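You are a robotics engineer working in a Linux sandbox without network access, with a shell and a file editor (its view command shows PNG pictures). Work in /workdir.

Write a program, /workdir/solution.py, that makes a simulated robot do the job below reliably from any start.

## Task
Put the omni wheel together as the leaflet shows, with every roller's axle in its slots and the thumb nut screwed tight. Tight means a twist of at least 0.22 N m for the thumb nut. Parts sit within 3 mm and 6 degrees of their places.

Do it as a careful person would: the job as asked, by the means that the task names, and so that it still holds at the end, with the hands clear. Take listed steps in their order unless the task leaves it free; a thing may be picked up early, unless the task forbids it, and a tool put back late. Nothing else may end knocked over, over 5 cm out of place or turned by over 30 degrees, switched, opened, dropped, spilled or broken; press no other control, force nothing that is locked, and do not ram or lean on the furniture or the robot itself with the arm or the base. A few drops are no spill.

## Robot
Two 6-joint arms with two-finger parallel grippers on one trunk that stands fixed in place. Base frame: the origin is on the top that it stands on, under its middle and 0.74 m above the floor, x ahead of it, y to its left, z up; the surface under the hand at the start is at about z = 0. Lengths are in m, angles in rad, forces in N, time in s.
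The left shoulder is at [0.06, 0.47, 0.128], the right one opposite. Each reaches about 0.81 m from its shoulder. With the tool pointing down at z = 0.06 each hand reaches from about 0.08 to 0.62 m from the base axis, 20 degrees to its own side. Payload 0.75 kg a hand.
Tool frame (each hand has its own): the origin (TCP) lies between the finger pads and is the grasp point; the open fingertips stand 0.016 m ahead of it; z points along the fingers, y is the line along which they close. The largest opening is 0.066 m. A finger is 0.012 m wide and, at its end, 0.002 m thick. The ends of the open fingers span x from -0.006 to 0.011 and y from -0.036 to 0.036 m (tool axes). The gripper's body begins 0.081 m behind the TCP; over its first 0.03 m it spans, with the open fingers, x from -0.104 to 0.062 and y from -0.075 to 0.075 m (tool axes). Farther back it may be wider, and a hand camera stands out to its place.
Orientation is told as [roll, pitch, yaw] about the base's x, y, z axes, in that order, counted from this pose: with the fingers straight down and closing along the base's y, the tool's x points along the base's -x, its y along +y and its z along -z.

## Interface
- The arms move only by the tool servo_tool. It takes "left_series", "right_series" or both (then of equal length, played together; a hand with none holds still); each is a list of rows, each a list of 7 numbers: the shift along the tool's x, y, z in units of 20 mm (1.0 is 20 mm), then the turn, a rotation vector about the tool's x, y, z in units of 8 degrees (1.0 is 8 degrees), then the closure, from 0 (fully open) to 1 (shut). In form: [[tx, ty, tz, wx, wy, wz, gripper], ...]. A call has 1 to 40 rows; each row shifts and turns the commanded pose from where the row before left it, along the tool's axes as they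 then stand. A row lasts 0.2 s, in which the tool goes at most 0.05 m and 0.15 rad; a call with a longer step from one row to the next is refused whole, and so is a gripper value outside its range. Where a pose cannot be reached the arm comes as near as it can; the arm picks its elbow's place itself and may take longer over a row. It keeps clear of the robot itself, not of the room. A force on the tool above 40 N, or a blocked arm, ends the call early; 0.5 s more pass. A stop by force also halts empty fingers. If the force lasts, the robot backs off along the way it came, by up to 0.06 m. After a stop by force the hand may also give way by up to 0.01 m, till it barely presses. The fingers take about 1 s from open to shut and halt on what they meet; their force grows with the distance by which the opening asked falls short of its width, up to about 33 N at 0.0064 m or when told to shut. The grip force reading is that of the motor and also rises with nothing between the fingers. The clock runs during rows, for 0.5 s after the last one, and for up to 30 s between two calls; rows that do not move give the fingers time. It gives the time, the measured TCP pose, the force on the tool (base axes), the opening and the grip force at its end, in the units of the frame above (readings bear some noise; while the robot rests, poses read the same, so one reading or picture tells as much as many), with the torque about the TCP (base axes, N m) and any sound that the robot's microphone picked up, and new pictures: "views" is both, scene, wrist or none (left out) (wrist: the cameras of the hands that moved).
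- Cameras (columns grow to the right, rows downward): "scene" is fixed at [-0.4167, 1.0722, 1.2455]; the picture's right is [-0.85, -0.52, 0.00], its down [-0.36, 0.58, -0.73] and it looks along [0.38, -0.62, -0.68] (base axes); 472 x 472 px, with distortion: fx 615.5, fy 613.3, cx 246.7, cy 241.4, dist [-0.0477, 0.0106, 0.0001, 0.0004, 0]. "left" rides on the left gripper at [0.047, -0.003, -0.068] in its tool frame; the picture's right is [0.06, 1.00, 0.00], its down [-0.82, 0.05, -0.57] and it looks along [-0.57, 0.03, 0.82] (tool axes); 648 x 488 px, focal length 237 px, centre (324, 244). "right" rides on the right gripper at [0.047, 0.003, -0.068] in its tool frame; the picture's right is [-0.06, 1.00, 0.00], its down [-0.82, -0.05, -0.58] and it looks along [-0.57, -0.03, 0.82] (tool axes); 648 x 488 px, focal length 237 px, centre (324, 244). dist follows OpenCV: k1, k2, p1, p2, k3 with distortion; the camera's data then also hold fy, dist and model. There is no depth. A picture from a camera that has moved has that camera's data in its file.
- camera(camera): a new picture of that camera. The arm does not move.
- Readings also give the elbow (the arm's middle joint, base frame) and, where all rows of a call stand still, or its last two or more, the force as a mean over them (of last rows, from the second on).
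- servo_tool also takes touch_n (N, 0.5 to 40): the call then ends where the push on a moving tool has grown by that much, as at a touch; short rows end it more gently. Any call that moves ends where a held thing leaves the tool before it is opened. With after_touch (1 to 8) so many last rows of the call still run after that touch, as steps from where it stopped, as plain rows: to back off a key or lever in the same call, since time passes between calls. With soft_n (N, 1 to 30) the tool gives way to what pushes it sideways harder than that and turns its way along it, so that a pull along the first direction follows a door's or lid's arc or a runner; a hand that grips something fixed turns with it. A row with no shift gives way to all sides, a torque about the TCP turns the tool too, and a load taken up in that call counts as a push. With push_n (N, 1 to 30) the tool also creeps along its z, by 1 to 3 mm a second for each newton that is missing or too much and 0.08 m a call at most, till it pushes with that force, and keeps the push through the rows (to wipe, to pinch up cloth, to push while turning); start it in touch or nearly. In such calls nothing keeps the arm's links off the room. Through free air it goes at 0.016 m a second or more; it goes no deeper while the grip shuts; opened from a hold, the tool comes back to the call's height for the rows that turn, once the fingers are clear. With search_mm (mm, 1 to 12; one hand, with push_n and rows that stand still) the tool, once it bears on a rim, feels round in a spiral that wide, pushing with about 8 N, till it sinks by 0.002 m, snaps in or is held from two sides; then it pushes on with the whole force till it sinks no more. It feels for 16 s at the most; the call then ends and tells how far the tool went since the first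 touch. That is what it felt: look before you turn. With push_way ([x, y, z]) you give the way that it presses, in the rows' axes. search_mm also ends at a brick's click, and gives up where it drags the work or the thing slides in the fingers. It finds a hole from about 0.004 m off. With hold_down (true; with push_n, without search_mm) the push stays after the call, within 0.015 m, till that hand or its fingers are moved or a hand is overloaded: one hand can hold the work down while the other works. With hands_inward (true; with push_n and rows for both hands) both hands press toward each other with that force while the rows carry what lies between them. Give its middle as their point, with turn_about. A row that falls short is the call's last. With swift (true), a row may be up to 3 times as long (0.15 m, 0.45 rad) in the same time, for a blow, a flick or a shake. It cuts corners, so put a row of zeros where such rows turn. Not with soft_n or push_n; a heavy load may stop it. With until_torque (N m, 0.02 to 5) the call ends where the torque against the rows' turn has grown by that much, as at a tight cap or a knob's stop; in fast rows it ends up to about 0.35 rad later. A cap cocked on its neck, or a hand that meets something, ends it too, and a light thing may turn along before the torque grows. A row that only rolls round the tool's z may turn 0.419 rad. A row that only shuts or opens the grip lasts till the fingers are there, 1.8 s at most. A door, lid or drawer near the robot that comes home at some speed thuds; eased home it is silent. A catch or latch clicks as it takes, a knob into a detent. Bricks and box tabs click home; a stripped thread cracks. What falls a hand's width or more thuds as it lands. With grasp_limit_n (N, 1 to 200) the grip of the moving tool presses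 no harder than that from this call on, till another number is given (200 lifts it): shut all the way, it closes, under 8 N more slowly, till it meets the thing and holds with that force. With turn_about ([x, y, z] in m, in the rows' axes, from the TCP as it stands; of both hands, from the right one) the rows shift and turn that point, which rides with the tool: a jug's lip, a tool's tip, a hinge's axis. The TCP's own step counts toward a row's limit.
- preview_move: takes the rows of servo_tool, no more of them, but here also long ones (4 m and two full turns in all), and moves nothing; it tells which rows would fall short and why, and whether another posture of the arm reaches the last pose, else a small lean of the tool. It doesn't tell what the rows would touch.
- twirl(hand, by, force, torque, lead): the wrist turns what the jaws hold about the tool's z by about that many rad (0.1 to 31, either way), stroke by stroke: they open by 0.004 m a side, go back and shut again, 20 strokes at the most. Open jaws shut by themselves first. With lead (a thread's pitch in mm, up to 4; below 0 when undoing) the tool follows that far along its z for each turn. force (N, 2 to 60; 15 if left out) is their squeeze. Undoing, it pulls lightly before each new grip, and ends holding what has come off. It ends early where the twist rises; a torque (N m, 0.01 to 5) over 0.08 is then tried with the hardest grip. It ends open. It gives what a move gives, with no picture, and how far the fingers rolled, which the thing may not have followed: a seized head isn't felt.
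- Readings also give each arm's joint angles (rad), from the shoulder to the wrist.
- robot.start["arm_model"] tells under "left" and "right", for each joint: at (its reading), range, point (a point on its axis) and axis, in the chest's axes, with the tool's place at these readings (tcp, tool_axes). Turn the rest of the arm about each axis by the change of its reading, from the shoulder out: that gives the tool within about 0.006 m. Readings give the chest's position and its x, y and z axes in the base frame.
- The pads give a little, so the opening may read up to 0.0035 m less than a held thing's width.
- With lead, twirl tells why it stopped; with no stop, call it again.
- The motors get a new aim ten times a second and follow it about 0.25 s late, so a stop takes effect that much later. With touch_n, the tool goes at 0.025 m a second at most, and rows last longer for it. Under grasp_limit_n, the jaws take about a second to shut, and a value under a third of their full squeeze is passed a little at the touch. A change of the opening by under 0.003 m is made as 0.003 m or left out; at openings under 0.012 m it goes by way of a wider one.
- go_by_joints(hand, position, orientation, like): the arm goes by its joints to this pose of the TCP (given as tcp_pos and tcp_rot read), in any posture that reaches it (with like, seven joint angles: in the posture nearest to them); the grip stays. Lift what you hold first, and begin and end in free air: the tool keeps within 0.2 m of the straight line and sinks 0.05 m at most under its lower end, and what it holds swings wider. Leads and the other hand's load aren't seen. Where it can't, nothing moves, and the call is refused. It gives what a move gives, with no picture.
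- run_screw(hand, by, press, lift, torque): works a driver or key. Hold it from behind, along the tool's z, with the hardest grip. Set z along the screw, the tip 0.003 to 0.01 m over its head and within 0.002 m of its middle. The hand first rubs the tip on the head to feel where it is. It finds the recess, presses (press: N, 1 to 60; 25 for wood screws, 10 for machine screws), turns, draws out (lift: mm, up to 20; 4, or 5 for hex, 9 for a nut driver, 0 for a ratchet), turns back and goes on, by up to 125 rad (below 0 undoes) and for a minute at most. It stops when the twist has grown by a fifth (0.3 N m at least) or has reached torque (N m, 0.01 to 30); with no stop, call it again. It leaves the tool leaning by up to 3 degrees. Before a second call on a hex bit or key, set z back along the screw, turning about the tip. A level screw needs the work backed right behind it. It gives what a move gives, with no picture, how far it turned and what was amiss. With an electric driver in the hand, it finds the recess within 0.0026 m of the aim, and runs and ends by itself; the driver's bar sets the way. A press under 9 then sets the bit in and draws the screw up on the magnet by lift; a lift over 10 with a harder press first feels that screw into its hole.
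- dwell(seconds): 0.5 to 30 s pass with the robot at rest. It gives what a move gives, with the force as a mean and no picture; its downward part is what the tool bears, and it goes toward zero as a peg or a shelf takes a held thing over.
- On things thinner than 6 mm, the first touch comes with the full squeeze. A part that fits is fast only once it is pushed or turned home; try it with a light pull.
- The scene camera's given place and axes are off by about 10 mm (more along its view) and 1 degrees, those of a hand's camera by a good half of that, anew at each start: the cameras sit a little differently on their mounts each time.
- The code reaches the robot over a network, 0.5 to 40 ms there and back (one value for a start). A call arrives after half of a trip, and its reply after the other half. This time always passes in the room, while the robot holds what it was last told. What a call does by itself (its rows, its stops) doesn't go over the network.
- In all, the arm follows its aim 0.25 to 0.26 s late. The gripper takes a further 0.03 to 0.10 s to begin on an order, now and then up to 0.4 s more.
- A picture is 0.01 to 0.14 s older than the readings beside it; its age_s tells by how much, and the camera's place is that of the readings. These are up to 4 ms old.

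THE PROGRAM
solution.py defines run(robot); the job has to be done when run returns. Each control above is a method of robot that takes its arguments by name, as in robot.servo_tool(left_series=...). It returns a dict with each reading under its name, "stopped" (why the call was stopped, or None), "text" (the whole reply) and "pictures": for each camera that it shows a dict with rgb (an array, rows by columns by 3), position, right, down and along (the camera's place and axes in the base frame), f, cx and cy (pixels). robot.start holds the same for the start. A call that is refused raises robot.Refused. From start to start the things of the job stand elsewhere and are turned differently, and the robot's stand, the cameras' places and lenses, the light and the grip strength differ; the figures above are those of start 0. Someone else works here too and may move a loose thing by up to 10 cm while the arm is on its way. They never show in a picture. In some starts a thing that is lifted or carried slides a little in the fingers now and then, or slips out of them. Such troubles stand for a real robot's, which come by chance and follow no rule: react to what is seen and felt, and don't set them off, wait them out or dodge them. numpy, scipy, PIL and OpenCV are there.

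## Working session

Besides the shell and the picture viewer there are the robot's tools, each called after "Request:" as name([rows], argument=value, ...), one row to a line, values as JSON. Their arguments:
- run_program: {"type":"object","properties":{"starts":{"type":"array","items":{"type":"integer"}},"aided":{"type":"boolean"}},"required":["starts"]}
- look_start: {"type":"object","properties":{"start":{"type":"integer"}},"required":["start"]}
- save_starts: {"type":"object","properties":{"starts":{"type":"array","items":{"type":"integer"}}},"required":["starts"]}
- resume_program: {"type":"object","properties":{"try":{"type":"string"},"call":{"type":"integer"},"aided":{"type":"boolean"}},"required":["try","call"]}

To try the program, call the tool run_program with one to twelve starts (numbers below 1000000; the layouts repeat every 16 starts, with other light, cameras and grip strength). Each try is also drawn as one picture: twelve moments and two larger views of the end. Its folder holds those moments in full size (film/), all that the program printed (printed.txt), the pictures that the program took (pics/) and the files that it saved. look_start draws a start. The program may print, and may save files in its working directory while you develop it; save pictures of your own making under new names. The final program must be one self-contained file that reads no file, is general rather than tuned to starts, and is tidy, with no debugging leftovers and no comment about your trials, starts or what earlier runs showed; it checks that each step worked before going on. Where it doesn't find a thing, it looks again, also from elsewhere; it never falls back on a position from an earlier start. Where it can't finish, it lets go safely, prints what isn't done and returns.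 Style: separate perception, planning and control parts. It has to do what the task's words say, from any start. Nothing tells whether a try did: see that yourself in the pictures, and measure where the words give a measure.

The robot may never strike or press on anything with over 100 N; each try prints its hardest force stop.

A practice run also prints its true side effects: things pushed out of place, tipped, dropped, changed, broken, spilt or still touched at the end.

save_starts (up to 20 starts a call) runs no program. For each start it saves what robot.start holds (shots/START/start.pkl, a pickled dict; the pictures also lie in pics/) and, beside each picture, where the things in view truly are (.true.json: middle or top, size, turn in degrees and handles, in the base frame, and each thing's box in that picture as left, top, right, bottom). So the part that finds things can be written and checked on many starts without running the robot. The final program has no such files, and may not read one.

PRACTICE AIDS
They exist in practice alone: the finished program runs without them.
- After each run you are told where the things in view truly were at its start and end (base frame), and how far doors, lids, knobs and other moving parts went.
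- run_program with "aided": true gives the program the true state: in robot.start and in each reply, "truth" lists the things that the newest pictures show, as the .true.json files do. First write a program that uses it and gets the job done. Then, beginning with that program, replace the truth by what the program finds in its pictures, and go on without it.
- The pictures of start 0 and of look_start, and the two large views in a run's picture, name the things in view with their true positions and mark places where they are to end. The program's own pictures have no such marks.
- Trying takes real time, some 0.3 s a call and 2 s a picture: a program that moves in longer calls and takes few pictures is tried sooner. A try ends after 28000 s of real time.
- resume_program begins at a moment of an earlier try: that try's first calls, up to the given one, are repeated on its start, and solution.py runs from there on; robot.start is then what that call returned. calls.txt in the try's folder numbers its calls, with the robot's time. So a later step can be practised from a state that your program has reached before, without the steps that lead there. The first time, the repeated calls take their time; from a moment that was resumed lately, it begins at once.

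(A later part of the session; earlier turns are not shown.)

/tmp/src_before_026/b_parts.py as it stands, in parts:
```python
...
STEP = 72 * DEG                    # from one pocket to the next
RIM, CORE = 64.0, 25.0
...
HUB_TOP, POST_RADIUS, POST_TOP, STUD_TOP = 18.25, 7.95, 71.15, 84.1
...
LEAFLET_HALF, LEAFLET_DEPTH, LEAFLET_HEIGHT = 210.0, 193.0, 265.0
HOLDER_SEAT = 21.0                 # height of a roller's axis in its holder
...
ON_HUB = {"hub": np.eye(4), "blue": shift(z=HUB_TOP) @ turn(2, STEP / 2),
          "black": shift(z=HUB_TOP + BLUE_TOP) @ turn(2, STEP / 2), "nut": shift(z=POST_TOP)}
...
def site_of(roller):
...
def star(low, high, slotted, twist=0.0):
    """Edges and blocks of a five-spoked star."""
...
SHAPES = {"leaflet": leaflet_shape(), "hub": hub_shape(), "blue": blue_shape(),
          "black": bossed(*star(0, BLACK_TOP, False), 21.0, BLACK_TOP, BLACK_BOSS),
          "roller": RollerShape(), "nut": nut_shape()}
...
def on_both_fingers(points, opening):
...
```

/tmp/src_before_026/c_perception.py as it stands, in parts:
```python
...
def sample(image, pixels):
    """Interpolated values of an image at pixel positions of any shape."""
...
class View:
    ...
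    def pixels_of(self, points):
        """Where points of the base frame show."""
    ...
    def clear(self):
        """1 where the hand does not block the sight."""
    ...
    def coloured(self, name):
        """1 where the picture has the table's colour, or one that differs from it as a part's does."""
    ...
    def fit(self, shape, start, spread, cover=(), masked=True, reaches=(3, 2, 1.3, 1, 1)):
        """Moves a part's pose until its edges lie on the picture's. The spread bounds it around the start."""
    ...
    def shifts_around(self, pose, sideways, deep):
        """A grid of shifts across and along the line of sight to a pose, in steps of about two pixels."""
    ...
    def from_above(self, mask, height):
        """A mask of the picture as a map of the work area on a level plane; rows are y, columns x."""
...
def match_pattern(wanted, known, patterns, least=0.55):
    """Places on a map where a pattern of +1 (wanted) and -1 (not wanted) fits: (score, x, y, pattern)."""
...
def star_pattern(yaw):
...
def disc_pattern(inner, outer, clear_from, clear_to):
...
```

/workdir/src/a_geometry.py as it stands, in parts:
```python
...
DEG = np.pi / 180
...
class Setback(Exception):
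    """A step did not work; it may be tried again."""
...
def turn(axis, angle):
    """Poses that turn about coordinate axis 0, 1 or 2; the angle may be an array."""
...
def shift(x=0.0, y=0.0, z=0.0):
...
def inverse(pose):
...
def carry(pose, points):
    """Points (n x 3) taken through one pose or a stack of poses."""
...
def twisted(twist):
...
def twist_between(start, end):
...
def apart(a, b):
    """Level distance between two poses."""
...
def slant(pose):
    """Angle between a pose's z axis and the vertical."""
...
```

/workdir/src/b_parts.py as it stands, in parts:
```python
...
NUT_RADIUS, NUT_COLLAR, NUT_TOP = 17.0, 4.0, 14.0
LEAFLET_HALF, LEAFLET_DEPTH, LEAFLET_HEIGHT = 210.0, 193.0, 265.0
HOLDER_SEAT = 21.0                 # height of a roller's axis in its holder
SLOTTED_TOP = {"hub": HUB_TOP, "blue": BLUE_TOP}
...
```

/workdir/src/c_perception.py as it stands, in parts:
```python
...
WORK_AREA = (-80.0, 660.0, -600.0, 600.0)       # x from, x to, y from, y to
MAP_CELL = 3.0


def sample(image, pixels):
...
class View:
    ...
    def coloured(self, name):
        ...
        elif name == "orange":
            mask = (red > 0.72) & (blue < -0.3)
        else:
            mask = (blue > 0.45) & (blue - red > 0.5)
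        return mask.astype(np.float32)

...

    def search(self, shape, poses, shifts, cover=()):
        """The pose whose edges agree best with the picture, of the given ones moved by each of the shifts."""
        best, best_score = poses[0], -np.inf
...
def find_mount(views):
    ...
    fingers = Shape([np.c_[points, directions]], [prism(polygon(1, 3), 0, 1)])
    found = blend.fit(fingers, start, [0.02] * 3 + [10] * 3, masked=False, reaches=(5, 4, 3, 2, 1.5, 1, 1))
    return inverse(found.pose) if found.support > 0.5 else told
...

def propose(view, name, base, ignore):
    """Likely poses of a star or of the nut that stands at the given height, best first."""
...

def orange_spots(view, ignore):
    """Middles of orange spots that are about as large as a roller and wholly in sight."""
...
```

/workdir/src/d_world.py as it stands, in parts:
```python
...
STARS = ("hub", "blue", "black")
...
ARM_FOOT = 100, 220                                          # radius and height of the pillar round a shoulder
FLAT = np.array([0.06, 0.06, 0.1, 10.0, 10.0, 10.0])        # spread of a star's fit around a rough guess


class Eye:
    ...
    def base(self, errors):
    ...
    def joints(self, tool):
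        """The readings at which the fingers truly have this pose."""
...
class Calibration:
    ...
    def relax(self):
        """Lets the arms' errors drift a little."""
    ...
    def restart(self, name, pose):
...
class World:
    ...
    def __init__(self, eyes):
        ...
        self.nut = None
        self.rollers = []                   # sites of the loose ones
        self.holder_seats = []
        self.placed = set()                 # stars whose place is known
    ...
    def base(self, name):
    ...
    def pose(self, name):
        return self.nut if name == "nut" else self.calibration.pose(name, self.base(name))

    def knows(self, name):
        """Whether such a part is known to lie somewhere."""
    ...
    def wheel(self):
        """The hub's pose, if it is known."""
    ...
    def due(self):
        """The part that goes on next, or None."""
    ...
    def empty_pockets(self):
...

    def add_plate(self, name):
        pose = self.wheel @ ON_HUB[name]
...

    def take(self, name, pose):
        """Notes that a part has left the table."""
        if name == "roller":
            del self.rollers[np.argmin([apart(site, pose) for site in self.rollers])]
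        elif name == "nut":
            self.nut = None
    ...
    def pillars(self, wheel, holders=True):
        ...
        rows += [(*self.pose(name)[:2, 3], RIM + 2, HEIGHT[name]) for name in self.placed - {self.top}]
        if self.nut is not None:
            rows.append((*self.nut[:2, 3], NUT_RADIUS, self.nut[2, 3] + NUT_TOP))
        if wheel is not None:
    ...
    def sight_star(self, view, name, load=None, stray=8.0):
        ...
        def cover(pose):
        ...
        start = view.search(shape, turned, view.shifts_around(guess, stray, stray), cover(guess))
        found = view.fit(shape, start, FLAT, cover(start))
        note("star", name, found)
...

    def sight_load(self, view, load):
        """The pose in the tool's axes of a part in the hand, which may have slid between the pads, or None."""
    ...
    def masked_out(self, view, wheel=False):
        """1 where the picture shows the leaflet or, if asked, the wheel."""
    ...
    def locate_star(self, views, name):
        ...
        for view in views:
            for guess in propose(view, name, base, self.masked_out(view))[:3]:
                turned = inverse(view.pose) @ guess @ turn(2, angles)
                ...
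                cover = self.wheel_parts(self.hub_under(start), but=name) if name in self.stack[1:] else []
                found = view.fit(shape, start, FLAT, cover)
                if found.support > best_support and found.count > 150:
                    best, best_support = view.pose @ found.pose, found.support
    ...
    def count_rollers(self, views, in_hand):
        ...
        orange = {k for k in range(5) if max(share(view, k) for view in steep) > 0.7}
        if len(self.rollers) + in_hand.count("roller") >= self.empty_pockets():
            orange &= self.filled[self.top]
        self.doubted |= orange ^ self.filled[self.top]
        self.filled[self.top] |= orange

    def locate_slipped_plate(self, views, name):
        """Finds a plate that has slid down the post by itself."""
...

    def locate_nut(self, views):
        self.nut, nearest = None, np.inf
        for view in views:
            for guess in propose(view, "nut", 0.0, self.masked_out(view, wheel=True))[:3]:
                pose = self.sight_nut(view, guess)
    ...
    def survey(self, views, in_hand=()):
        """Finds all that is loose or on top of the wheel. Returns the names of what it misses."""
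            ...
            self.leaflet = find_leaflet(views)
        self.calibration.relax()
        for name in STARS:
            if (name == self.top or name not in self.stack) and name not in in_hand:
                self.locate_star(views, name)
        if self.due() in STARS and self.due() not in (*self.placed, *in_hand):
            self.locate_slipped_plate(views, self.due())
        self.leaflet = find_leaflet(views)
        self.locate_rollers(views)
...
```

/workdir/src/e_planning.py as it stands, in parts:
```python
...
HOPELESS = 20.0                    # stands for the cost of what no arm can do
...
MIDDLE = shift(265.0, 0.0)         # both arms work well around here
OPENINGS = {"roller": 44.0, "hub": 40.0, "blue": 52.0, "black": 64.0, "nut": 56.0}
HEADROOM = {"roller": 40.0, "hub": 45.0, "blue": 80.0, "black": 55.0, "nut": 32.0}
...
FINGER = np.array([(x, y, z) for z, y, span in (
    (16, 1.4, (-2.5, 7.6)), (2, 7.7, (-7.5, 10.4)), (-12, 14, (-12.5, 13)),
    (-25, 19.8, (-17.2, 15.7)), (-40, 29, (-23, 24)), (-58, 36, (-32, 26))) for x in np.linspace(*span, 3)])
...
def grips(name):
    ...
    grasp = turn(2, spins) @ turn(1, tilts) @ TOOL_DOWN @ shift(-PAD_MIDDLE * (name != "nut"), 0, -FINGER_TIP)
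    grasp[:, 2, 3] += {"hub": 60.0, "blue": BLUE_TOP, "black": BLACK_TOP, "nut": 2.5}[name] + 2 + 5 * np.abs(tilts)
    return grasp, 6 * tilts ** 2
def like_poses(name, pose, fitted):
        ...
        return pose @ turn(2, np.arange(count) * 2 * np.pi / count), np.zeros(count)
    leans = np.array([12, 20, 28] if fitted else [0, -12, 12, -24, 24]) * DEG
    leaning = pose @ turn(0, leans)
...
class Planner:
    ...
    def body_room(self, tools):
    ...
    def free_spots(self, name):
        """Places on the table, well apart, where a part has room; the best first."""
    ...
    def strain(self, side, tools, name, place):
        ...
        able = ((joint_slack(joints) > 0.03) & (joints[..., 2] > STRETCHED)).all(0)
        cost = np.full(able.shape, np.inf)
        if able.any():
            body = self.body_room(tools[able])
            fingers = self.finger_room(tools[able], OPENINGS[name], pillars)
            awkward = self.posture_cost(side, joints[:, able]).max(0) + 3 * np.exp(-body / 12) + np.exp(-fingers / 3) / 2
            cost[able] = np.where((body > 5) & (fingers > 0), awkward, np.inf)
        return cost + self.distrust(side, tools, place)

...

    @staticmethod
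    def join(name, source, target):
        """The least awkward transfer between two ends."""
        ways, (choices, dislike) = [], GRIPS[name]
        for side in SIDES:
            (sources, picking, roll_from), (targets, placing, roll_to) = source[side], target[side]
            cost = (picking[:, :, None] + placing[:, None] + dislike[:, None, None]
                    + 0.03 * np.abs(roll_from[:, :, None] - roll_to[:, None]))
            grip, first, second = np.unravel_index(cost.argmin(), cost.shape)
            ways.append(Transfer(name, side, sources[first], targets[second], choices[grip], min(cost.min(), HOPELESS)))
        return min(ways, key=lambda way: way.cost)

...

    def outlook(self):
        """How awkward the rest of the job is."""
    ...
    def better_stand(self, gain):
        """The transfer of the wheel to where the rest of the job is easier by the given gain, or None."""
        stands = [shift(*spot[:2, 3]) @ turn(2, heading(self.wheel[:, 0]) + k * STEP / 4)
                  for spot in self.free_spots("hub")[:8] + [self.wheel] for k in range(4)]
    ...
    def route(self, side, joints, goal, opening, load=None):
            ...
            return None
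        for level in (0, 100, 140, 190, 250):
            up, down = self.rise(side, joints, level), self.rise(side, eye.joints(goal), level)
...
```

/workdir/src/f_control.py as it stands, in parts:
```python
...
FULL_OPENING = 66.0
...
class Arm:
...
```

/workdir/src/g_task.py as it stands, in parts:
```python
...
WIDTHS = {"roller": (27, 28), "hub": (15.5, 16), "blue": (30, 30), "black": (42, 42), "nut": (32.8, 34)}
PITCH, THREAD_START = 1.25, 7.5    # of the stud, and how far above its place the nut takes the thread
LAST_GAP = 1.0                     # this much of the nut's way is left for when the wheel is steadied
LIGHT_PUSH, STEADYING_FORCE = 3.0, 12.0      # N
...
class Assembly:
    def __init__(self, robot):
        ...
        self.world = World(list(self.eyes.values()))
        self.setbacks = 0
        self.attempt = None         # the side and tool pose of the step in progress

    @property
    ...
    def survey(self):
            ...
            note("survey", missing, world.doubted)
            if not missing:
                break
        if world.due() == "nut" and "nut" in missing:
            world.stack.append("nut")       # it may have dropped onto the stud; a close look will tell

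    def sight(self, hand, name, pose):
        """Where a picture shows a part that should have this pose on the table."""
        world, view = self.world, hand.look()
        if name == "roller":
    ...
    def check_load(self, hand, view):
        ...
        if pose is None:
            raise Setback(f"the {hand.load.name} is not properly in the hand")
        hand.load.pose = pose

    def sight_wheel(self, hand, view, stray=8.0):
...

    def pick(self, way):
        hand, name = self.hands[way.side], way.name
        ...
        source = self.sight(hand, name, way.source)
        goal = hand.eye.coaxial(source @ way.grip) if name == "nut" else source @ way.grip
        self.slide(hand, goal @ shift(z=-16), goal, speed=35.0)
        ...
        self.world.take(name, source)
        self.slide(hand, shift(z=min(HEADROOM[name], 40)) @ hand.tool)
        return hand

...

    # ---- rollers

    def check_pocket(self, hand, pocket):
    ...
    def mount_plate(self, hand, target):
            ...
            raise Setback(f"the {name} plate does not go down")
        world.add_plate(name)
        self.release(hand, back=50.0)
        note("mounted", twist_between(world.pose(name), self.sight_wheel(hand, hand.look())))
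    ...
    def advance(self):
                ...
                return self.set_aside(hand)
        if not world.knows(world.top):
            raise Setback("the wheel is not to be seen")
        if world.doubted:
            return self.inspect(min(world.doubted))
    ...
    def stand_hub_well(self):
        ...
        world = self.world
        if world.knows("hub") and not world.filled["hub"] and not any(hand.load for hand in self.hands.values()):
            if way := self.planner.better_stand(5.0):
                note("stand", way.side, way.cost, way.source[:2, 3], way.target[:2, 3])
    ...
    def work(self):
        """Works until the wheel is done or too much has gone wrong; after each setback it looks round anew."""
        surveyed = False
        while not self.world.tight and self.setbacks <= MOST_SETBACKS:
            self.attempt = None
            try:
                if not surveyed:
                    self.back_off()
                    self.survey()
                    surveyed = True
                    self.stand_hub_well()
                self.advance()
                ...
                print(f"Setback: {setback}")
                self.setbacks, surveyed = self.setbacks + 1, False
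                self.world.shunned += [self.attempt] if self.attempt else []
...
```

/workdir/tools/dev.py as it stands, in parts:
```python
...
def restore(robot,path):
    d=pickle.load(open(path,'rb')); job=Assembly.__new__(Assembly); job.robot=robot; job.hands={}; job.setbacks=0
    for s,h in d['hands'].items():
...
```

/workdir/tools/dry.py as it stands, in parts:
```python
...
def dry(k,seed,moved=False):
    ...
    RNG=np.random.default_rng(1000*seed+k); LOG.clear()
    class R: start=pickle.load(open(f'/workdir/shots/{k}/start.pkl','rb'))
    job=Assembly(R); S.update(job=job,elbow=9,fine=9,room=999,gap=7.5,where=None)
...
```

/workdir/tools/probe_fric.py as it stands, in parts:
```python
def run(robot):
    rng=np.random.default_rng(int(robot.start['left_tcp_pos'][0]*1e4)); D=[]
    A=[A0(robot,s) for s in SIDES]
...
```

View /workdir/view/a.png

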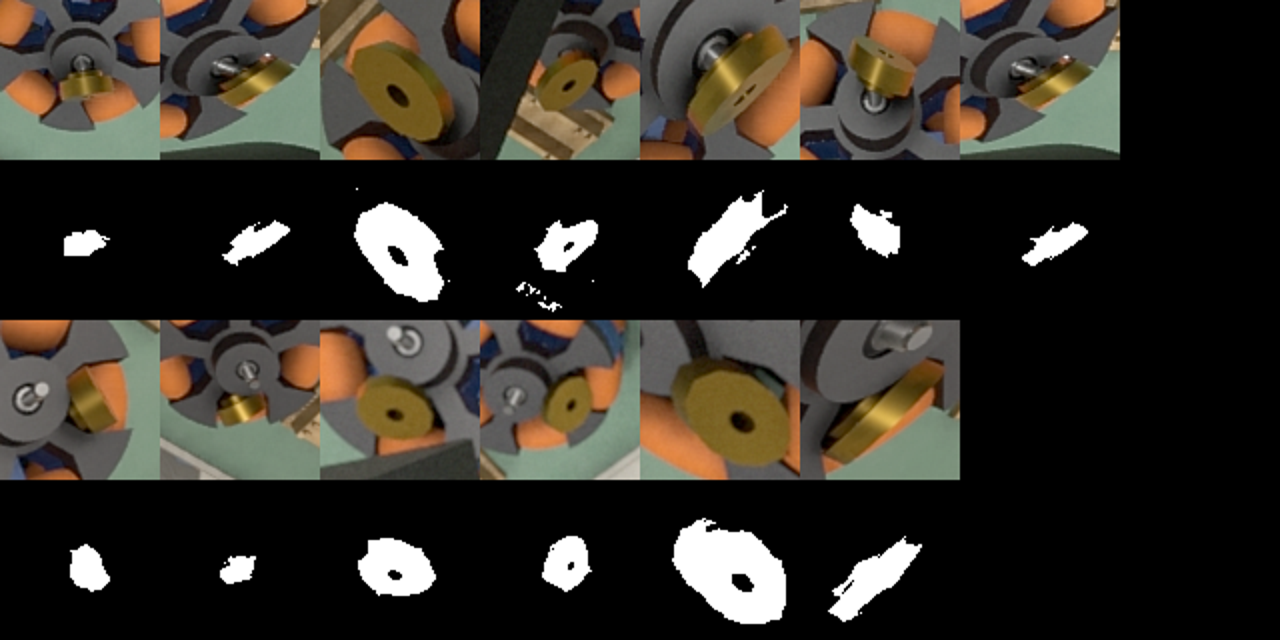

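```bash
cd /workdir; cp -r src /tmp/src_028; cd tools; python3 - <<'E'
from sub import sub
sub('c_perception.py',[
("""            mask = (red > 0.72) & (blue < -0.3)
""","""            mask = (red > 0.72) & (blue < -0.3)
        elif name == "brass":
            mask = (red > 0.2) & (red < 0.65) & (blue < -0.6)
"""),
("""    def search(self, shape, poses, shifts, cover=()):
""",'''    def firm_fit(self, shape, start, spread, cover=()):
        """A fit that is taken up again, with a longer reach, if it has come to rest beside the edges."""
        found = self.fit(shape, start, spread, cover)
        if not 0.25 < found.support < 0.8:
            return found
        return max(found, self.fit(shape, found.pose, spread, cover, reaches=LONG_REACH), key=lambda fit: fit.support)

    def search(self, shape, poses, shifts, cover=()):
'''),
("MAP_CELL = 3.0\n","MAP_CELL = 3.0\nLONG_REACH = (5, 4, 3, 2, 1.5, 1, 1)            # pixels within which a fit looks for edges, stage by stage\n"),
("masked=False, reaches=(5, 4, 3, 2, 1.5, 1, 1))","masked=False, reaches=LONG_REACH)"),
(("def propose(view, name, base, ignore):","def orange_spots"),'''def silhouette(view, name, on_table):
    """1 where a picture may show a star or the nut."""
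    if name == "nut" and not on_table:
        return view.coloured("brass")
    if name == "blue":
        return np.maximum(view.coloured("blue"), view.coloured("orange"))
    others = ("table", "orange") if name == "nut" else ("table", "orange", "blue")
    return 1 - np.max([view.coloured(colour) for colour in others], 0)


def propose(views, ignored, name, base, on_table=True):
    """Scores and likely poses of a star or of the nut that stands at the given height, best first."""
    if name == "blue":
        height, patterns = 20, [disc_pattern(10, 60, 74, 84)]
    elif name == "nut":
        height, patterns = 9, [disc_pattern(5 * on_table, 15, 25, 33)]
    else:
        height, patterns = 10, [star_pattern(k * STEP / 6) for k in range(6)]
    known = np.array([view.from_above(view.clear * (1 - mask), base + height) for view, mask in zip(views, ignored)])
    wanted = np.array([view.from_above(silhouette(view, name, on_table), base + height) for view in views])
    peaks = match_pattern((wanted * known).sum(0) / (known.sum(0) + 1e-6), np.minimum(known.sum(0) / min(len(views), 2), 1),
                          patterns, 0.45 if on_table else 0.2)
    return [(score, shift(x, y, base) @ turn(2, k * STEP / 6)) for score, x, y, k in peaks]


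def tumbled(pose, most, step, spins):
    """A pose tilted all ways by up to an angle, in steps, and each of these turned by the spins (all in degrees)."""
    steps = np.arange(-(most // step), most // step + 1) * step * DEG
    tilts = [twisted(np.r_[x, y, 0, 0, 0, 0]) for x, y in product(steps, steps) if np.hypot(x, y) < (most + 1) * DEG]
    tilts = pose @ shift(z=10) @ np.array(tilts) @ shift(z=-10)
    return (tilts[:, None] @ turn(2, np.array(spins) * DEG)).reshape(-1, 4, 4)


'''),
])
sub('d_world.py',[
("""# spread of a star's fit around a rough guess
""","""# spread of a star's fit around a rough guess
LOOSE = np.array([0.2, 0.2, 0.2, 12.0, 12.0, 12.0])         # the same for a part that has fallen
"""),
("""        self.rollers = []                   # sites of the loose ones
""","""        self.fallen = {}                    # poses of stars, or the nut, that do not lie flat on the table
        self.rollers = []                   # sites of the loose ones
"""),
("""        return self.nut if name == "nut" else self.calibration.pose(name, self.base(name))
""","""        return self.fallen.get(name, self.nut if name == "nut" else self.calibration.pose(name, self.base(name)))
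"""),
(("    def add_plate(self, name):","    def take("),'''    def add(self, name, pose):
        """Notes that a plate or the nut is on the wheel."""
        self.fallen.pop(name, None)
        self.doubted.clear()
        if name in STARS:
            self.placed.discard(self.top)
            self.calibration.restart(name, pose)
            self.placed.add(name)
        self.stack.append(name)

    def is_in_place(self, name, pose):
        """Whether a part that fell has slid onto the wheel just as if it had been put there."""
        height = pose[2, 3] - ON_HUB[name][2, 3]
        centred = self.wheel is None or apart(pose, self.wheel) < 5
        return name == self.due() and centred and slant(pose) < 4 * DEG and -3 < height < 3 + THREAD_START * (name == "nut")

'''),
("""        if name == "roller":
            self.rollers.append(site_of(pose))
""","""        self.fallen.pop(name, None)
        if name == "roller":
            self.rollers.append(site_of(pose))
"""),
("""        if self.nut is not None:
            rows.append(""","""        rows += [(*pose[:2, 3], RIM + 20, STUD_TOP) for pose in self.fallen.values()]
        if self.nut is not None:
            rows.append("""),
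("found = view.fit(shape, start, FLAT, cover(start))","found = view.firm_fit(shape, start, FLAT, cover(start))"),
("""    def sight_load(self, view, load):""",'''    @staticmethod
    def sight_fallen(view, name, guesses):
        """The pose of a fallen part that is about like one of the guesses, and how many edge points agree."""
        shape, turned = SHAPES[name], inverse(view.pose) @ guesses
        found = view.firm_fit(shape, view.search(shape, turned, view.shifts_around(turned[0], 12, 12)), LOOSE)
        note("fallen", name, found)
        if found.support < 0.66 or found.count < (35 if name == "nut" else 90):
            return None, 0
        return view.pose @ found.pose, found.count

    def sight_load(self, view, load):'''),
("for guess in propose(view, name, base, self.masked_out(view))[:3]:","for _, guess in propose([view], [self.masked_out(view)], name, base)[:3]:"),
("found = view.fit(shape, start, FLAT, cover)\n                if found.support > best","found = view.firm_fit(shape, start, FLAT, cover)\n                if found.support > best"),
(("    def locate_slipped_plate","    def locate_nut"),'''    def locate_fallen(self, views, name):
        """Looks for a star or the nut that lies tilted or on something; two pictures must agree on it."""
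        ignored, most = [self.masked_out(view) for view in views], 0
        guesses = [item for base in range(0, 81, 16) for item in propose(views, ignored, name, base, on_table=False)]
        guesses = [guess for _, guess in sorted(guesses, key=lambda item: -item[0]) if not self.is_other(name, guess)]
        tilts = (60, 15, (0, 15)) if name == "nut" else (30, 10, range(0, 72, 9) if name == "blue" else (0, -7, 7))
        for _ in range(3):
            if not guesses or most:
                break
            guess = guesses[0]
            guesses = [other for other in guesses if apart(other, guess) > 30]
            middle = carry(guess, [[0, 0, 10]])
            near = sorted((view for view in views if sample(view.clear, view.pixels_of(middle)) > 0.5),
                          key=lambda view: np.linalg.norm(view.pose[:3, 3] - middle))[:6]
            for view in near:
                pose, _ = self.sight_fallen(view, name, tumbled(guess, *tilts))
                if pose is not None and not self.is_other(name, pose):
                    counts = [self.sight_fallen(other, name, pose[None])[1] for other in near]
                    if np.count_nonzero(counts) > 1 and sum(counts) > most:
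                        self.fallen[name], most = pose, sum(counts)

    def is_other(self, name, pose):
        """Whether what looks like a grey star at this pose is the other grey star."""
        twin = {"hub": "black", "black": "hub"}.get(name)
        return twin in self.placed and apart(pose, self.pose(twin)) < 15

'''),
("""for guess in propose(view, "nut", 0.0, self.masked_out(view, wheel=True))[:3]:""","""for _, guess in propose([view], [self.masked_out(view, wheel=True)], "nut", 0.0)[:3]:"""),
("""        self.calibration.relax()
""","""        self.calibration.relax()
        self.fallen = {}
"""),
("""        if self.due() in STARS and self.due() not in (*self.placed, *in_hand):
            self.locate_slipped_plate(views, self.due())
""",""),
])
sub('b_parts.py',[("""LEAFLET_HALF, LEAFLET_DEPTH""","""PITCH, THREAD_START = 1.25, 7.5    # of the stud, and how far above its place the nut takes the thread
LEAFLET_HALF, LEAFLET_DEPTH""")]) if False else None
s=open('/workdir/src/b_parts.py').read().replace("LEAFLET_HALF, LEAFLET_DEPTH, LEAFLET_HEIGHT = ","PITCH, THREAD_START = 1.25, 7.5    # of the stud, and how far above its place the nut takes the thread\nLEAFLET_HALF, LEAFLET_DEPTH, LEAFLET_HEIGHT = ").replace("HOLDER_SEAT = 21.0                 # height of a roller's axis in its holder","HOLDER_BOARD, HOLDER_SEAT = 4.0, 21.0        # heights of a holder's floor and of a roller's axis in it")
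open('/workdir/src/b_parts.py','w').write(s)
sub('e_planning.py',[
('OPENINGS = {"roller": 44.0,','OPENINGS = {"roller": 40.0,'),
('{"hub": 60.0, "blue"','{"hub": 44.0, "blue"'),
("else [0, -12, 12, -24, 24]) * DEG","else [0, -9, 9, -18, 18]) * DEG"),
("""            awkward = self.posture_cost(side, joints[:, able]).max(0) + 3 * np.exp(-body / 12) + np.exp(-fingers / 3) / 2
            cost[able] = np.where((body > 5) & (fingers > 0), awkward, np.inf)
""","""            tips = carry(tools[able], np.vstack(on_both_fingers(FINGER[:3], OPENINGS[name])))[..., 2].min(-1) - floor
            awkward = self.posture_cost(side, joints[:, able]).max(0) + 3 * np.exp(-body / 12)
            awkward += np.exp(-fingers / 3) / 2 + np.exp(-tips / 1.5) / 2
            cost[able] = np.where((body > 5) & (fingers > 0) & (tips > 0.5), awkward, np.inf)
"""),
("""        cost = np.full(able.shape, np.inf)
""","""        cost = np.full(able.shape, np.inf)
        floor = HOLDER_BOARD * (name == "roller" and place[2, 3] > HOLDER_SEAT - 3)
"""),
("""    def outlook(self):""",'''    def rescue(self, name):
        """The transfer of a fallen part to a free spot."""
        source = self.ends(name, self.world.pose(name))
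        ways = (self.join(name, source, self.ends(name, spot)) for spot in self.free_spots(name))
        return min(ways, key=lambda way: way.cost)

    def outlook(self):'''),
("""        stands = [shift(*spot[:2, 3])""","""        if self.world.top != "hub":
            return None
        stands = [shift(*spot[:2, 3])"""),
("for level in (0, 100, 140, 190, 250):","for level in (0, 100, 120, 140, 165, 190, 250):"),
])
sub('g_task.py',[
("PITCH, THREAD_START = 1.25, 7.5    # of the stud, and how far above its place the nut takes the thread\n",""),
("""        self.setbacks = 0
        self.attempt""","""        self.setbacks = 0
        self.surveyed = False
        self.attempt"""),
("""            if not missing:
                break
        if world.due() == "nut" and "nut" in missing:
            world.stack.append("nut")       # it may have dropped onto the stud; a close look will tell
""","""            if not missing:
                break
        for name in ON_HUB:
            if name in missing and name not in world.stack[1:]:
                world.locate_fallen(views, name)
        note("fallen parts", world.fallen)
        self.surveyed = True
"""),
("""        if name == "roller":
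            believed = site_of(pose)
""","""        if name in world.fallen:
            believed = world.pose(name)
            seen, _ = world.sight_fallen(view, name, tumbled(believed, 12, 6, (0, -6, 6)))
        elif name == "roller":
            believed = site_of(pose)
"""),
(("    def pick(self, way):","        goal = hand.eye.coaxial"),'''    def approach(self, way):
        """Brings the open fingers over a part. Returns the hand and the part's pose as seen from there."""
        hand, name = self.hands[way.side], way.name
        self.attempt = way.side, way.source @ way.grip
        in_pocket = name == "roller" and apart(way.source, self.world.wheel) < RIM
        hand.arm.closure = 1 - (WIDTHS[name][1] + 9 if in_pocket else OPENINGS[name]) / FULL_OPENING
        self.travel(hand, way.source @ way.grip @ shift(z=-32))
        return hand, self.sight(hand, name, way.source)

    def pick(self, way):
        (hand, source), name = self.approach(way), way.name
'''),
("""        self.slide(hand, shift(z=min(HEADROOM[name], 40)) @ hand.tool)
""","""        lift = STUD_TOP + 12 - source[2, 3] if name in self.world.fallen else min(HEADROOM[name], 40)
        self.slide(hand, shift(z=max(lift, 20)) @ hand.tool)
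"""),
("""    # ---- rollers
""",'''    def rescue(self, name):
        """Lays a fallen part flat on the table, unless it has slid into its place."""
        way = self.planner.rescue(name)
        if way.cost >= HOPELESS:
            raise Setback(f"no arm can take up the fallen {name}")
        hand, pose = self.approach(way)
        note("rescue", name, way.side, way.cost, pose[:3, 3], slant(pose) / DEG)
        if self.world.is_in_place(name, pose):
            self.world.add(name, pose)
            self.sight_wheel(hand, hand.look())
        else:
            self.put_down(self.pick(way), way.target)
            self.surveyed = False

    # ---- rollers
'''),
("        world.add_plate(name)\n","        world.add(name, world.wheel @ ON_HUB[name])\n"),
("""        world.stack.append("nut")

    def leave_nut""","""        world.add("nut", target)

    def leave_nut"""),
("""        if not world.knows(world.top):
            raise Setback("the wheel is not to be seen")
""","""        if world.fallen:
            return self.rescue(max(world.fallen, key=lambda name: world.pose(name)[2, 3]))
        if not world.knows(world.top):
            raise Setback("the wheel is not to be seen")
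"""),
("""        surveyed = False
        while not""","""        while not"""),
("""                if not surveyed:
                    self.back_off()
                    self.survey()
                    surveyed = True
""","""                if not self.surveyed:
                    self.back_off()
                    self.survey()
"""),
("self.setbacks, surveyed = self.setbacks + 1, False","self.setbacks, self.surveyed = self.setbacks + 1, False"),
("""        if world.knows("hub") and not world.filled["hub"] and not any(hand.load for hand in self.hands.values()):
""","""        busy = world.fallen or any(hand.load for hand in self.hands.values())
        if world.knows("hub") and not world.filled["hub"] and not busy:
"""),
("""            raise Setback(f"the {hand.load.name} is not properly in the hand")
""","""            raise Setback(f"the {hand.load.name} is not properly in the hand")
        note("slid", twist_between(inverse(hand.load.pose), inverse(pose)))
"""),
])
E
sed -n 80,110p dry.py
cat > t_fallen.py <<'E'
from vw import *
TN={'hub':'wheel hub','blue':'blue hub plate','black':'black hub plate','nut':'thumb nut'}
def test(run,lo,hi,name,stack):
    w,eyes,views=fresh(run); V=views(lo,hi); w.stack=list(stack)
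    for n,nx in (('hub','blue'),('blue','black')):
        if n in stack and (nx in stack or nx==name): w.filled[n]=set(range(5))
    w.placed=set(); w.nut=None; miss=w.survey(V); t=time.time(); w.locate_fallen(V,name); T=[t for v in V for t in v.truth if t['name']==TN[name]][0]
    p=w.fallen.get(name)
    print(run,len(V),name,miss,w.placed,'%.0fs'%(time.time()-t),'truth',T['centre'],T['tilt'],'found',None if p is None else (carry(p,[[0,0,{'hub':42,'blue':20.3,'black':11.7,'nut':7}[name]]])[0],round(slant(p)/DEG,1)),flush=True)
if __name__=='__main__':
    test('028_start4',32,68,'hub',['hub'])
    test('025_start10',407,443,'nut',['hub','blue','black'])
    test('025_start14',455,491,'nut',['hub','blue','black'])
    test('028_start8',517,536,'nut',['hub','blue','black'])
    test('028_start7',341,358,'black',['hub','blue'])
    test('026_start15',236,254,'blue',['hub'])
E
python3 t_fallen.py
```

```text
        if first:
            first.pop(); job.look_round.__func__
            for h in job.hands.values(): h.arm.joints=h.eye.joints(lookout(h.side,*REST)); h.parked=True
            layout(job.world,k,seed>0,moved)
            if seed==1: [job.look_round(l) for l in LOOKOUTS]
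        else: job.look_round(LOOKOUTS[0])
    job.survey=survey; t=time.time(); globals()['print']=lambda *a:_print(*a) if VERB else None
    try: job.work(); job.withdraw()
    except Exception: LOG.append(traceback.format_exc()[-700:])
    globals()['print']=_print
    print(k,seed,'OK ' if job.world.tight else 'FAIL',f"elbow {S['elbow']:.2f} fine {S['fine']:.2f} room {S['room']:.0f}",S['where'] if S['room']<3 else '',' '.join(LOG)[:520],'%.0fs'%(time.time()-t),flush=True)
    return job
if __name__=='__main__':
    ks=range(16) if sys.argv[1]=='all' else eval('['+sys.argv[1]+']'); VERB='v' in sys.argv
    for seed in eval('['+sys.argv[2]+']'):
        for k in ks: dry(k,seed,'m' in sys.argv)
028_start4 16 hub ['hub'] {'blue', 'black'} 5s truth [0.128, -0.095, 0.056] 14 found (array([128.8, -94. ,  55.8]), 14.4)
025_start10 16 nut ['nut'] {'black'} 3s truth [0.37, -0.098, 0.086] 47 found (array([370.9, -93.5,  86.3]), 46.4)
025_start14 16 nut ['nut'] {'black'} 4s truth [0.391, 0.023, 0.068] 51 found (array([395.4,  25.4,  67. ]), 45.4)
028_start8 8 nut ['nut'] {'black'} 2s truth [0.342, -0.017, 0.079] 0 found (array([339.2, -15.4,  79.4]), 0.6)
028_start7 8 black ['blue', 'black'] set() 2s truth [0.195, 0.052, 0.06] 0 found (array([195.3,  54.1,  60.5]), 0.2)
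026_start15 8 blue ['hub', 'blue'] {'black'} 9s truth [0.339, -0.028, 0.039] 0 found (array([339.3, -28.9,  38.2]), 0.5)
```

```bash
cd /workdir/tools; python3 - <<'E'
from sub import sub
sub('d_world.py',[
("""        if len(self.rollers) + in_hand.count("roller") >= self.empty_pockets():
            orange &= self.filled[self.top]
        self.doubted |= orange ^ self.filled[self.top]
        self.filled[self.top] |= orange
""","""        numberings = [{(pocket + k) % 5 for pocket in self.filled[self.top]} for k in range(5)]
        filled = max(numberings, key=lambda pockets: len(pockets & orange))
        if len(self.rollers) + in_hand.count("roller") >= self.empty_pockets():
            orange &= filled
        self.doubted = orange | filled if self.doubted else orange ^ filled
        self.filled[self.top] = orange | filled
""")])
s=open('dry.py').read().replace("        else: job.look_round(LOOKOUTS[0])\n","        else: job.look_round(LOOKOUTS[0])\n        job.surveyed=True\n"); open('dry.py','w').write(s)
s=open('dev.py').read().replace("job.setbacks=0","job.setbacks=0; job.surveyed=True; job.attempt=None"); open('dev.py','w').write(s)
E
(python3 dry.py "0,1,2,3,4,5,6,7" 2 > /tmp/d1.txt &  python3 dry.py "8,9,10,11,12,13,14,15" 2 > /tmp/d2.txt; wait); cat /tmp/d1.txt /tmp/d2.txt
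```

```text
0 2 OK  elbow 0.94 fine 0.97 room 23  r1.0 r1.0 r1.2 l1.0 l1.3 lbl1.1 l0.4 l0.4 l1.1 r0.5 r0.5 rbl0.6 rnu0.7 brace2.3 19s
1 2 OK  elbow 0.88 fine 0.95 room 24  l1.0 l1.1 l1.3 r1.2 r1.2 lbl0.4 l0.5 l0.6 l1.1 r0.5 r0.9 rbl2.1 rnu0.9R lnu0.4 brace2.3 16s
2 2 OK  elbow 1.06 fine 1.11 room 23  r1.0 r1.0 l1.0 l1.0 l1.1 lbl0.4 l0.5 l0.6 r0.5 r0.7 r0.8 rbl1.4 rnu1.6R lnu0.5 brace2.5 17s
3 2 OK  elbow 0.81 fine 0.85 room 22  l1.0 l1.0 l1.2 r1.0 r1.1 lbl0.5 l0.6 l0.7 r0.6 r0.6 r0.6 rbl1.3 rnu2.2 brace2.0 17s
4 2 OK  elbow 0.89 fine 1.00 room 22  (hub [382.  25.]>[340.  30.]) l1.0 l1.3 l1.4 r1.0 r1.4 lbl0.6 l0.5 l0.6 r0.5 r0.8 r1.3 rbl1.5 rnu0.6R lnu1.1 brace1.9 20s
5 2 OK  elbow 0.87 fine 1.11 room 22  l0.9 l1.0 l1.1 r1.2 r1.5 lbl1.0 l0.5 l0.5 r0.6 r0.7 l1.6 rbl1.3 rnu1.2R lnu0.6 brace2.6 18s
6 2 OK  elbow 0.91 fine 1.07 room 17  (hub [138.  66.]>[210.  20.]) l1.0 l1.0 l1.1 r1.0 r1.1 lbl0.3 l0.4 l0.9 r0.6 r0.6 r0.8 rbl1.0 lnu1.0 brace2.1 17s
7 2 OK  elbow 0.88 fine 1.06 room 20  l0.9 l1.3 r1.1 r1.1 l2.3 lbl0.6 l0.6 l0.6 l0.6 r0.7 r0.9 rbl1.2 rnu1.8R lnu0.5 brace2.2 18s
8 2 OK  elbow 0.95 fine 0.99 room 22  l1.0 l1.2 r1.0 r1.0 r1.4 lbl1.4 l0.6 l0.5 l1.0 r0.4 r0.6 rbl0.7 rnu1.0 brace2.1 18s
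9 2 OK  elbow 1.02 fine 1.15 room 23  l0.9 l0.9 l0.9 l1.0 r1.6 lbl0.2 l0.5 l0.8 l0.8 r0.7 r1.4 rbl0.6R lbl0.6 lnu0.3 brace2.8 19s
10 2 OK  elbow 0.88 fine 0.92 room 17  r1.0 r1.0 r1.1 r1.0 r2.8 lbl1.2R rbl0.4 r0.6 r0.8 r0.7 r0.9 l1.1 rbl0.7 rnu0.4 brace1.9 19s
11 2 OK  elbow 1.10 fine 1.14 room 24  (hub [162.  30.]>[220.  10.]) l1.0 l0.9 l1.0 r1.0 r1.1 lbl0.4 l0.6 l0.5 r0.6 r0.7 r0.9 rbl0.6 rnu0.7 brace2.2 20s
12 2 OK  elbow 0.96 fine 1.04 room 2 (4, array([134.,  -9.,  62.])) r1.0 r1.2 r1.8 l1.0 l0.8 lbl0.4 l0.6 l0.8 l0.7 r0.5 r0.7 rbl0.6 rnu1.0 brace2.0 18s
13 2 OK  elbow 1.09 fine 1.21 room 22  (hub [370. -20.]>[240. -10.]) r1.0 r1.0 r1.0 l1.0 l1.0 lbl0.5 l0.6 l0.5 l0.6 r0.5 r0.5 rbl0.6 rnu0.4 brace2.1 17s
14 2 OK  elbow 1.04 fine 1.12 room 8  (hub [367.   9.]>[230. -10.]) l1.0 l1.0 l1.1 r0.9 r1.1 lbl0.5 l0.6 l0.7 r0.6 r0.5 r0.6 rbl0.5 rnu1.9 brace2.5 16s
15 2 OK  elbow 1.02 fine 1.09 room 20  r1.0 r1.1 r1.3 l1.0 l1.4 lbl1.4 l0.5 l0.5 l1.4 r0.5 r0.6 rbl0.8 rnu0.7 brace2.3 13s
```

```bash
cd /workdir/tools; python3 - <<'E'
from sub import sub
sub('e_planning.py',[("            body = self.body_room(tools[able])\n","            body = self.body_room(np.array([tools[able], tools[able] @ shift(z=-40)])).min(0)\n")])
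import pickle
T={k:pickle.load(open(f'/workdir/shots/{k}/start.pkl','rb'))['left_tcp_pos'] for k in range(16)}
open('p_drop.py','w').write('TCP=%r\n'%{k:list(map(float,v)) for k,v in T.items()}+'''
# practice only: drops parts on purpose to exercise the recovery
FAULTS={0:[('blue',1,'half')],1:[('blue',1,'off25')],2:[('black',1,'hover')],5:[('nut',1,'half'),('roller',2,'half')],6:[('nut',1,'off30')],
        11:[('roller',3,'half'),('black',1,'half')],12:[('roller',7,'high')],15:[('black',1,'off40')]}
_deliver=Assembly.deliver; COUNT={}
def deliver(s,hand,planned):
    name=hand.load.name; COUNT[name]=COUNT.get(name,0)+1
    how=[f[2] for f in FAULTS.get(K,[]) if f[:2]==(name,COUNT[name])]
    if not how: return _deliver(s,hand,planned)
    how=how[0]; w=s.world; tool=planned@inverse(hand.load.pose); up=(STUD_TOP+12-planned[2,3]) if name in STARS else (21 if name=='nut' else 60)
    if how=='half':
        s.park(s.other(hand)); p=s.planner.route(hand.side,hand.arm.joints,shift(z=up)@tool,hand.arm.opening,hand.load); hand.follow(p[:len(p)//2],160.)
    elif how=='hover':
        s.travel(hand,shift(z=up)@tool); s.slide(hand,shift(z=20)@tool,speed=15.)
    elif how=='high': s.travel(hand,shift(z=up)@tool)
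    else: s.travel(hand,shift(0,float(how[3:]),up)@tool)
    note('DROP',name,how,hand.held[:3,3]); hand.arm.grip(WIDTHS[name][1]+12); hand.load=None; hand.arm.closure=1.; hand.arm.opening=0.
    hand.arm.closure=1-(WIDTHS[name][1]+12)/66; hand.arm.ease()
    raise Setback('dropped on purpose')
Assembly.deliver=deliver
def run(robot):
    global K
    K=min(TCP,key=lambda k:np.abs(np.array(TCP[k])-robot.start['left_tcp_pos']).sum()); print('layout',K); dev(robot,real_run)
''')
E
python3 dry.py "12,10" 2; cd ..; tools/build.sh tools/p_drop.py
```

```text
12 2 OK  elbow 0.91 fine 1.04 room 8  r1.0 r1.1 l1.0 l0.8 l2.2 lbl0.4 l0.6 l0.7 r0.5 r0.7 r0.7 rbl0.6 rnu1.0 brace2.0 20s
10 2 OK  elbow 0.89 fine 0.89 room 21  r1.0 r1.0 r1.1 r1.0 l2.8 lbl1.2R rbl0.4 r0.6 r0.8 r0.8 r0.9 l1.1 rbl0.7 rnu0.4 brace1.9 15s
```

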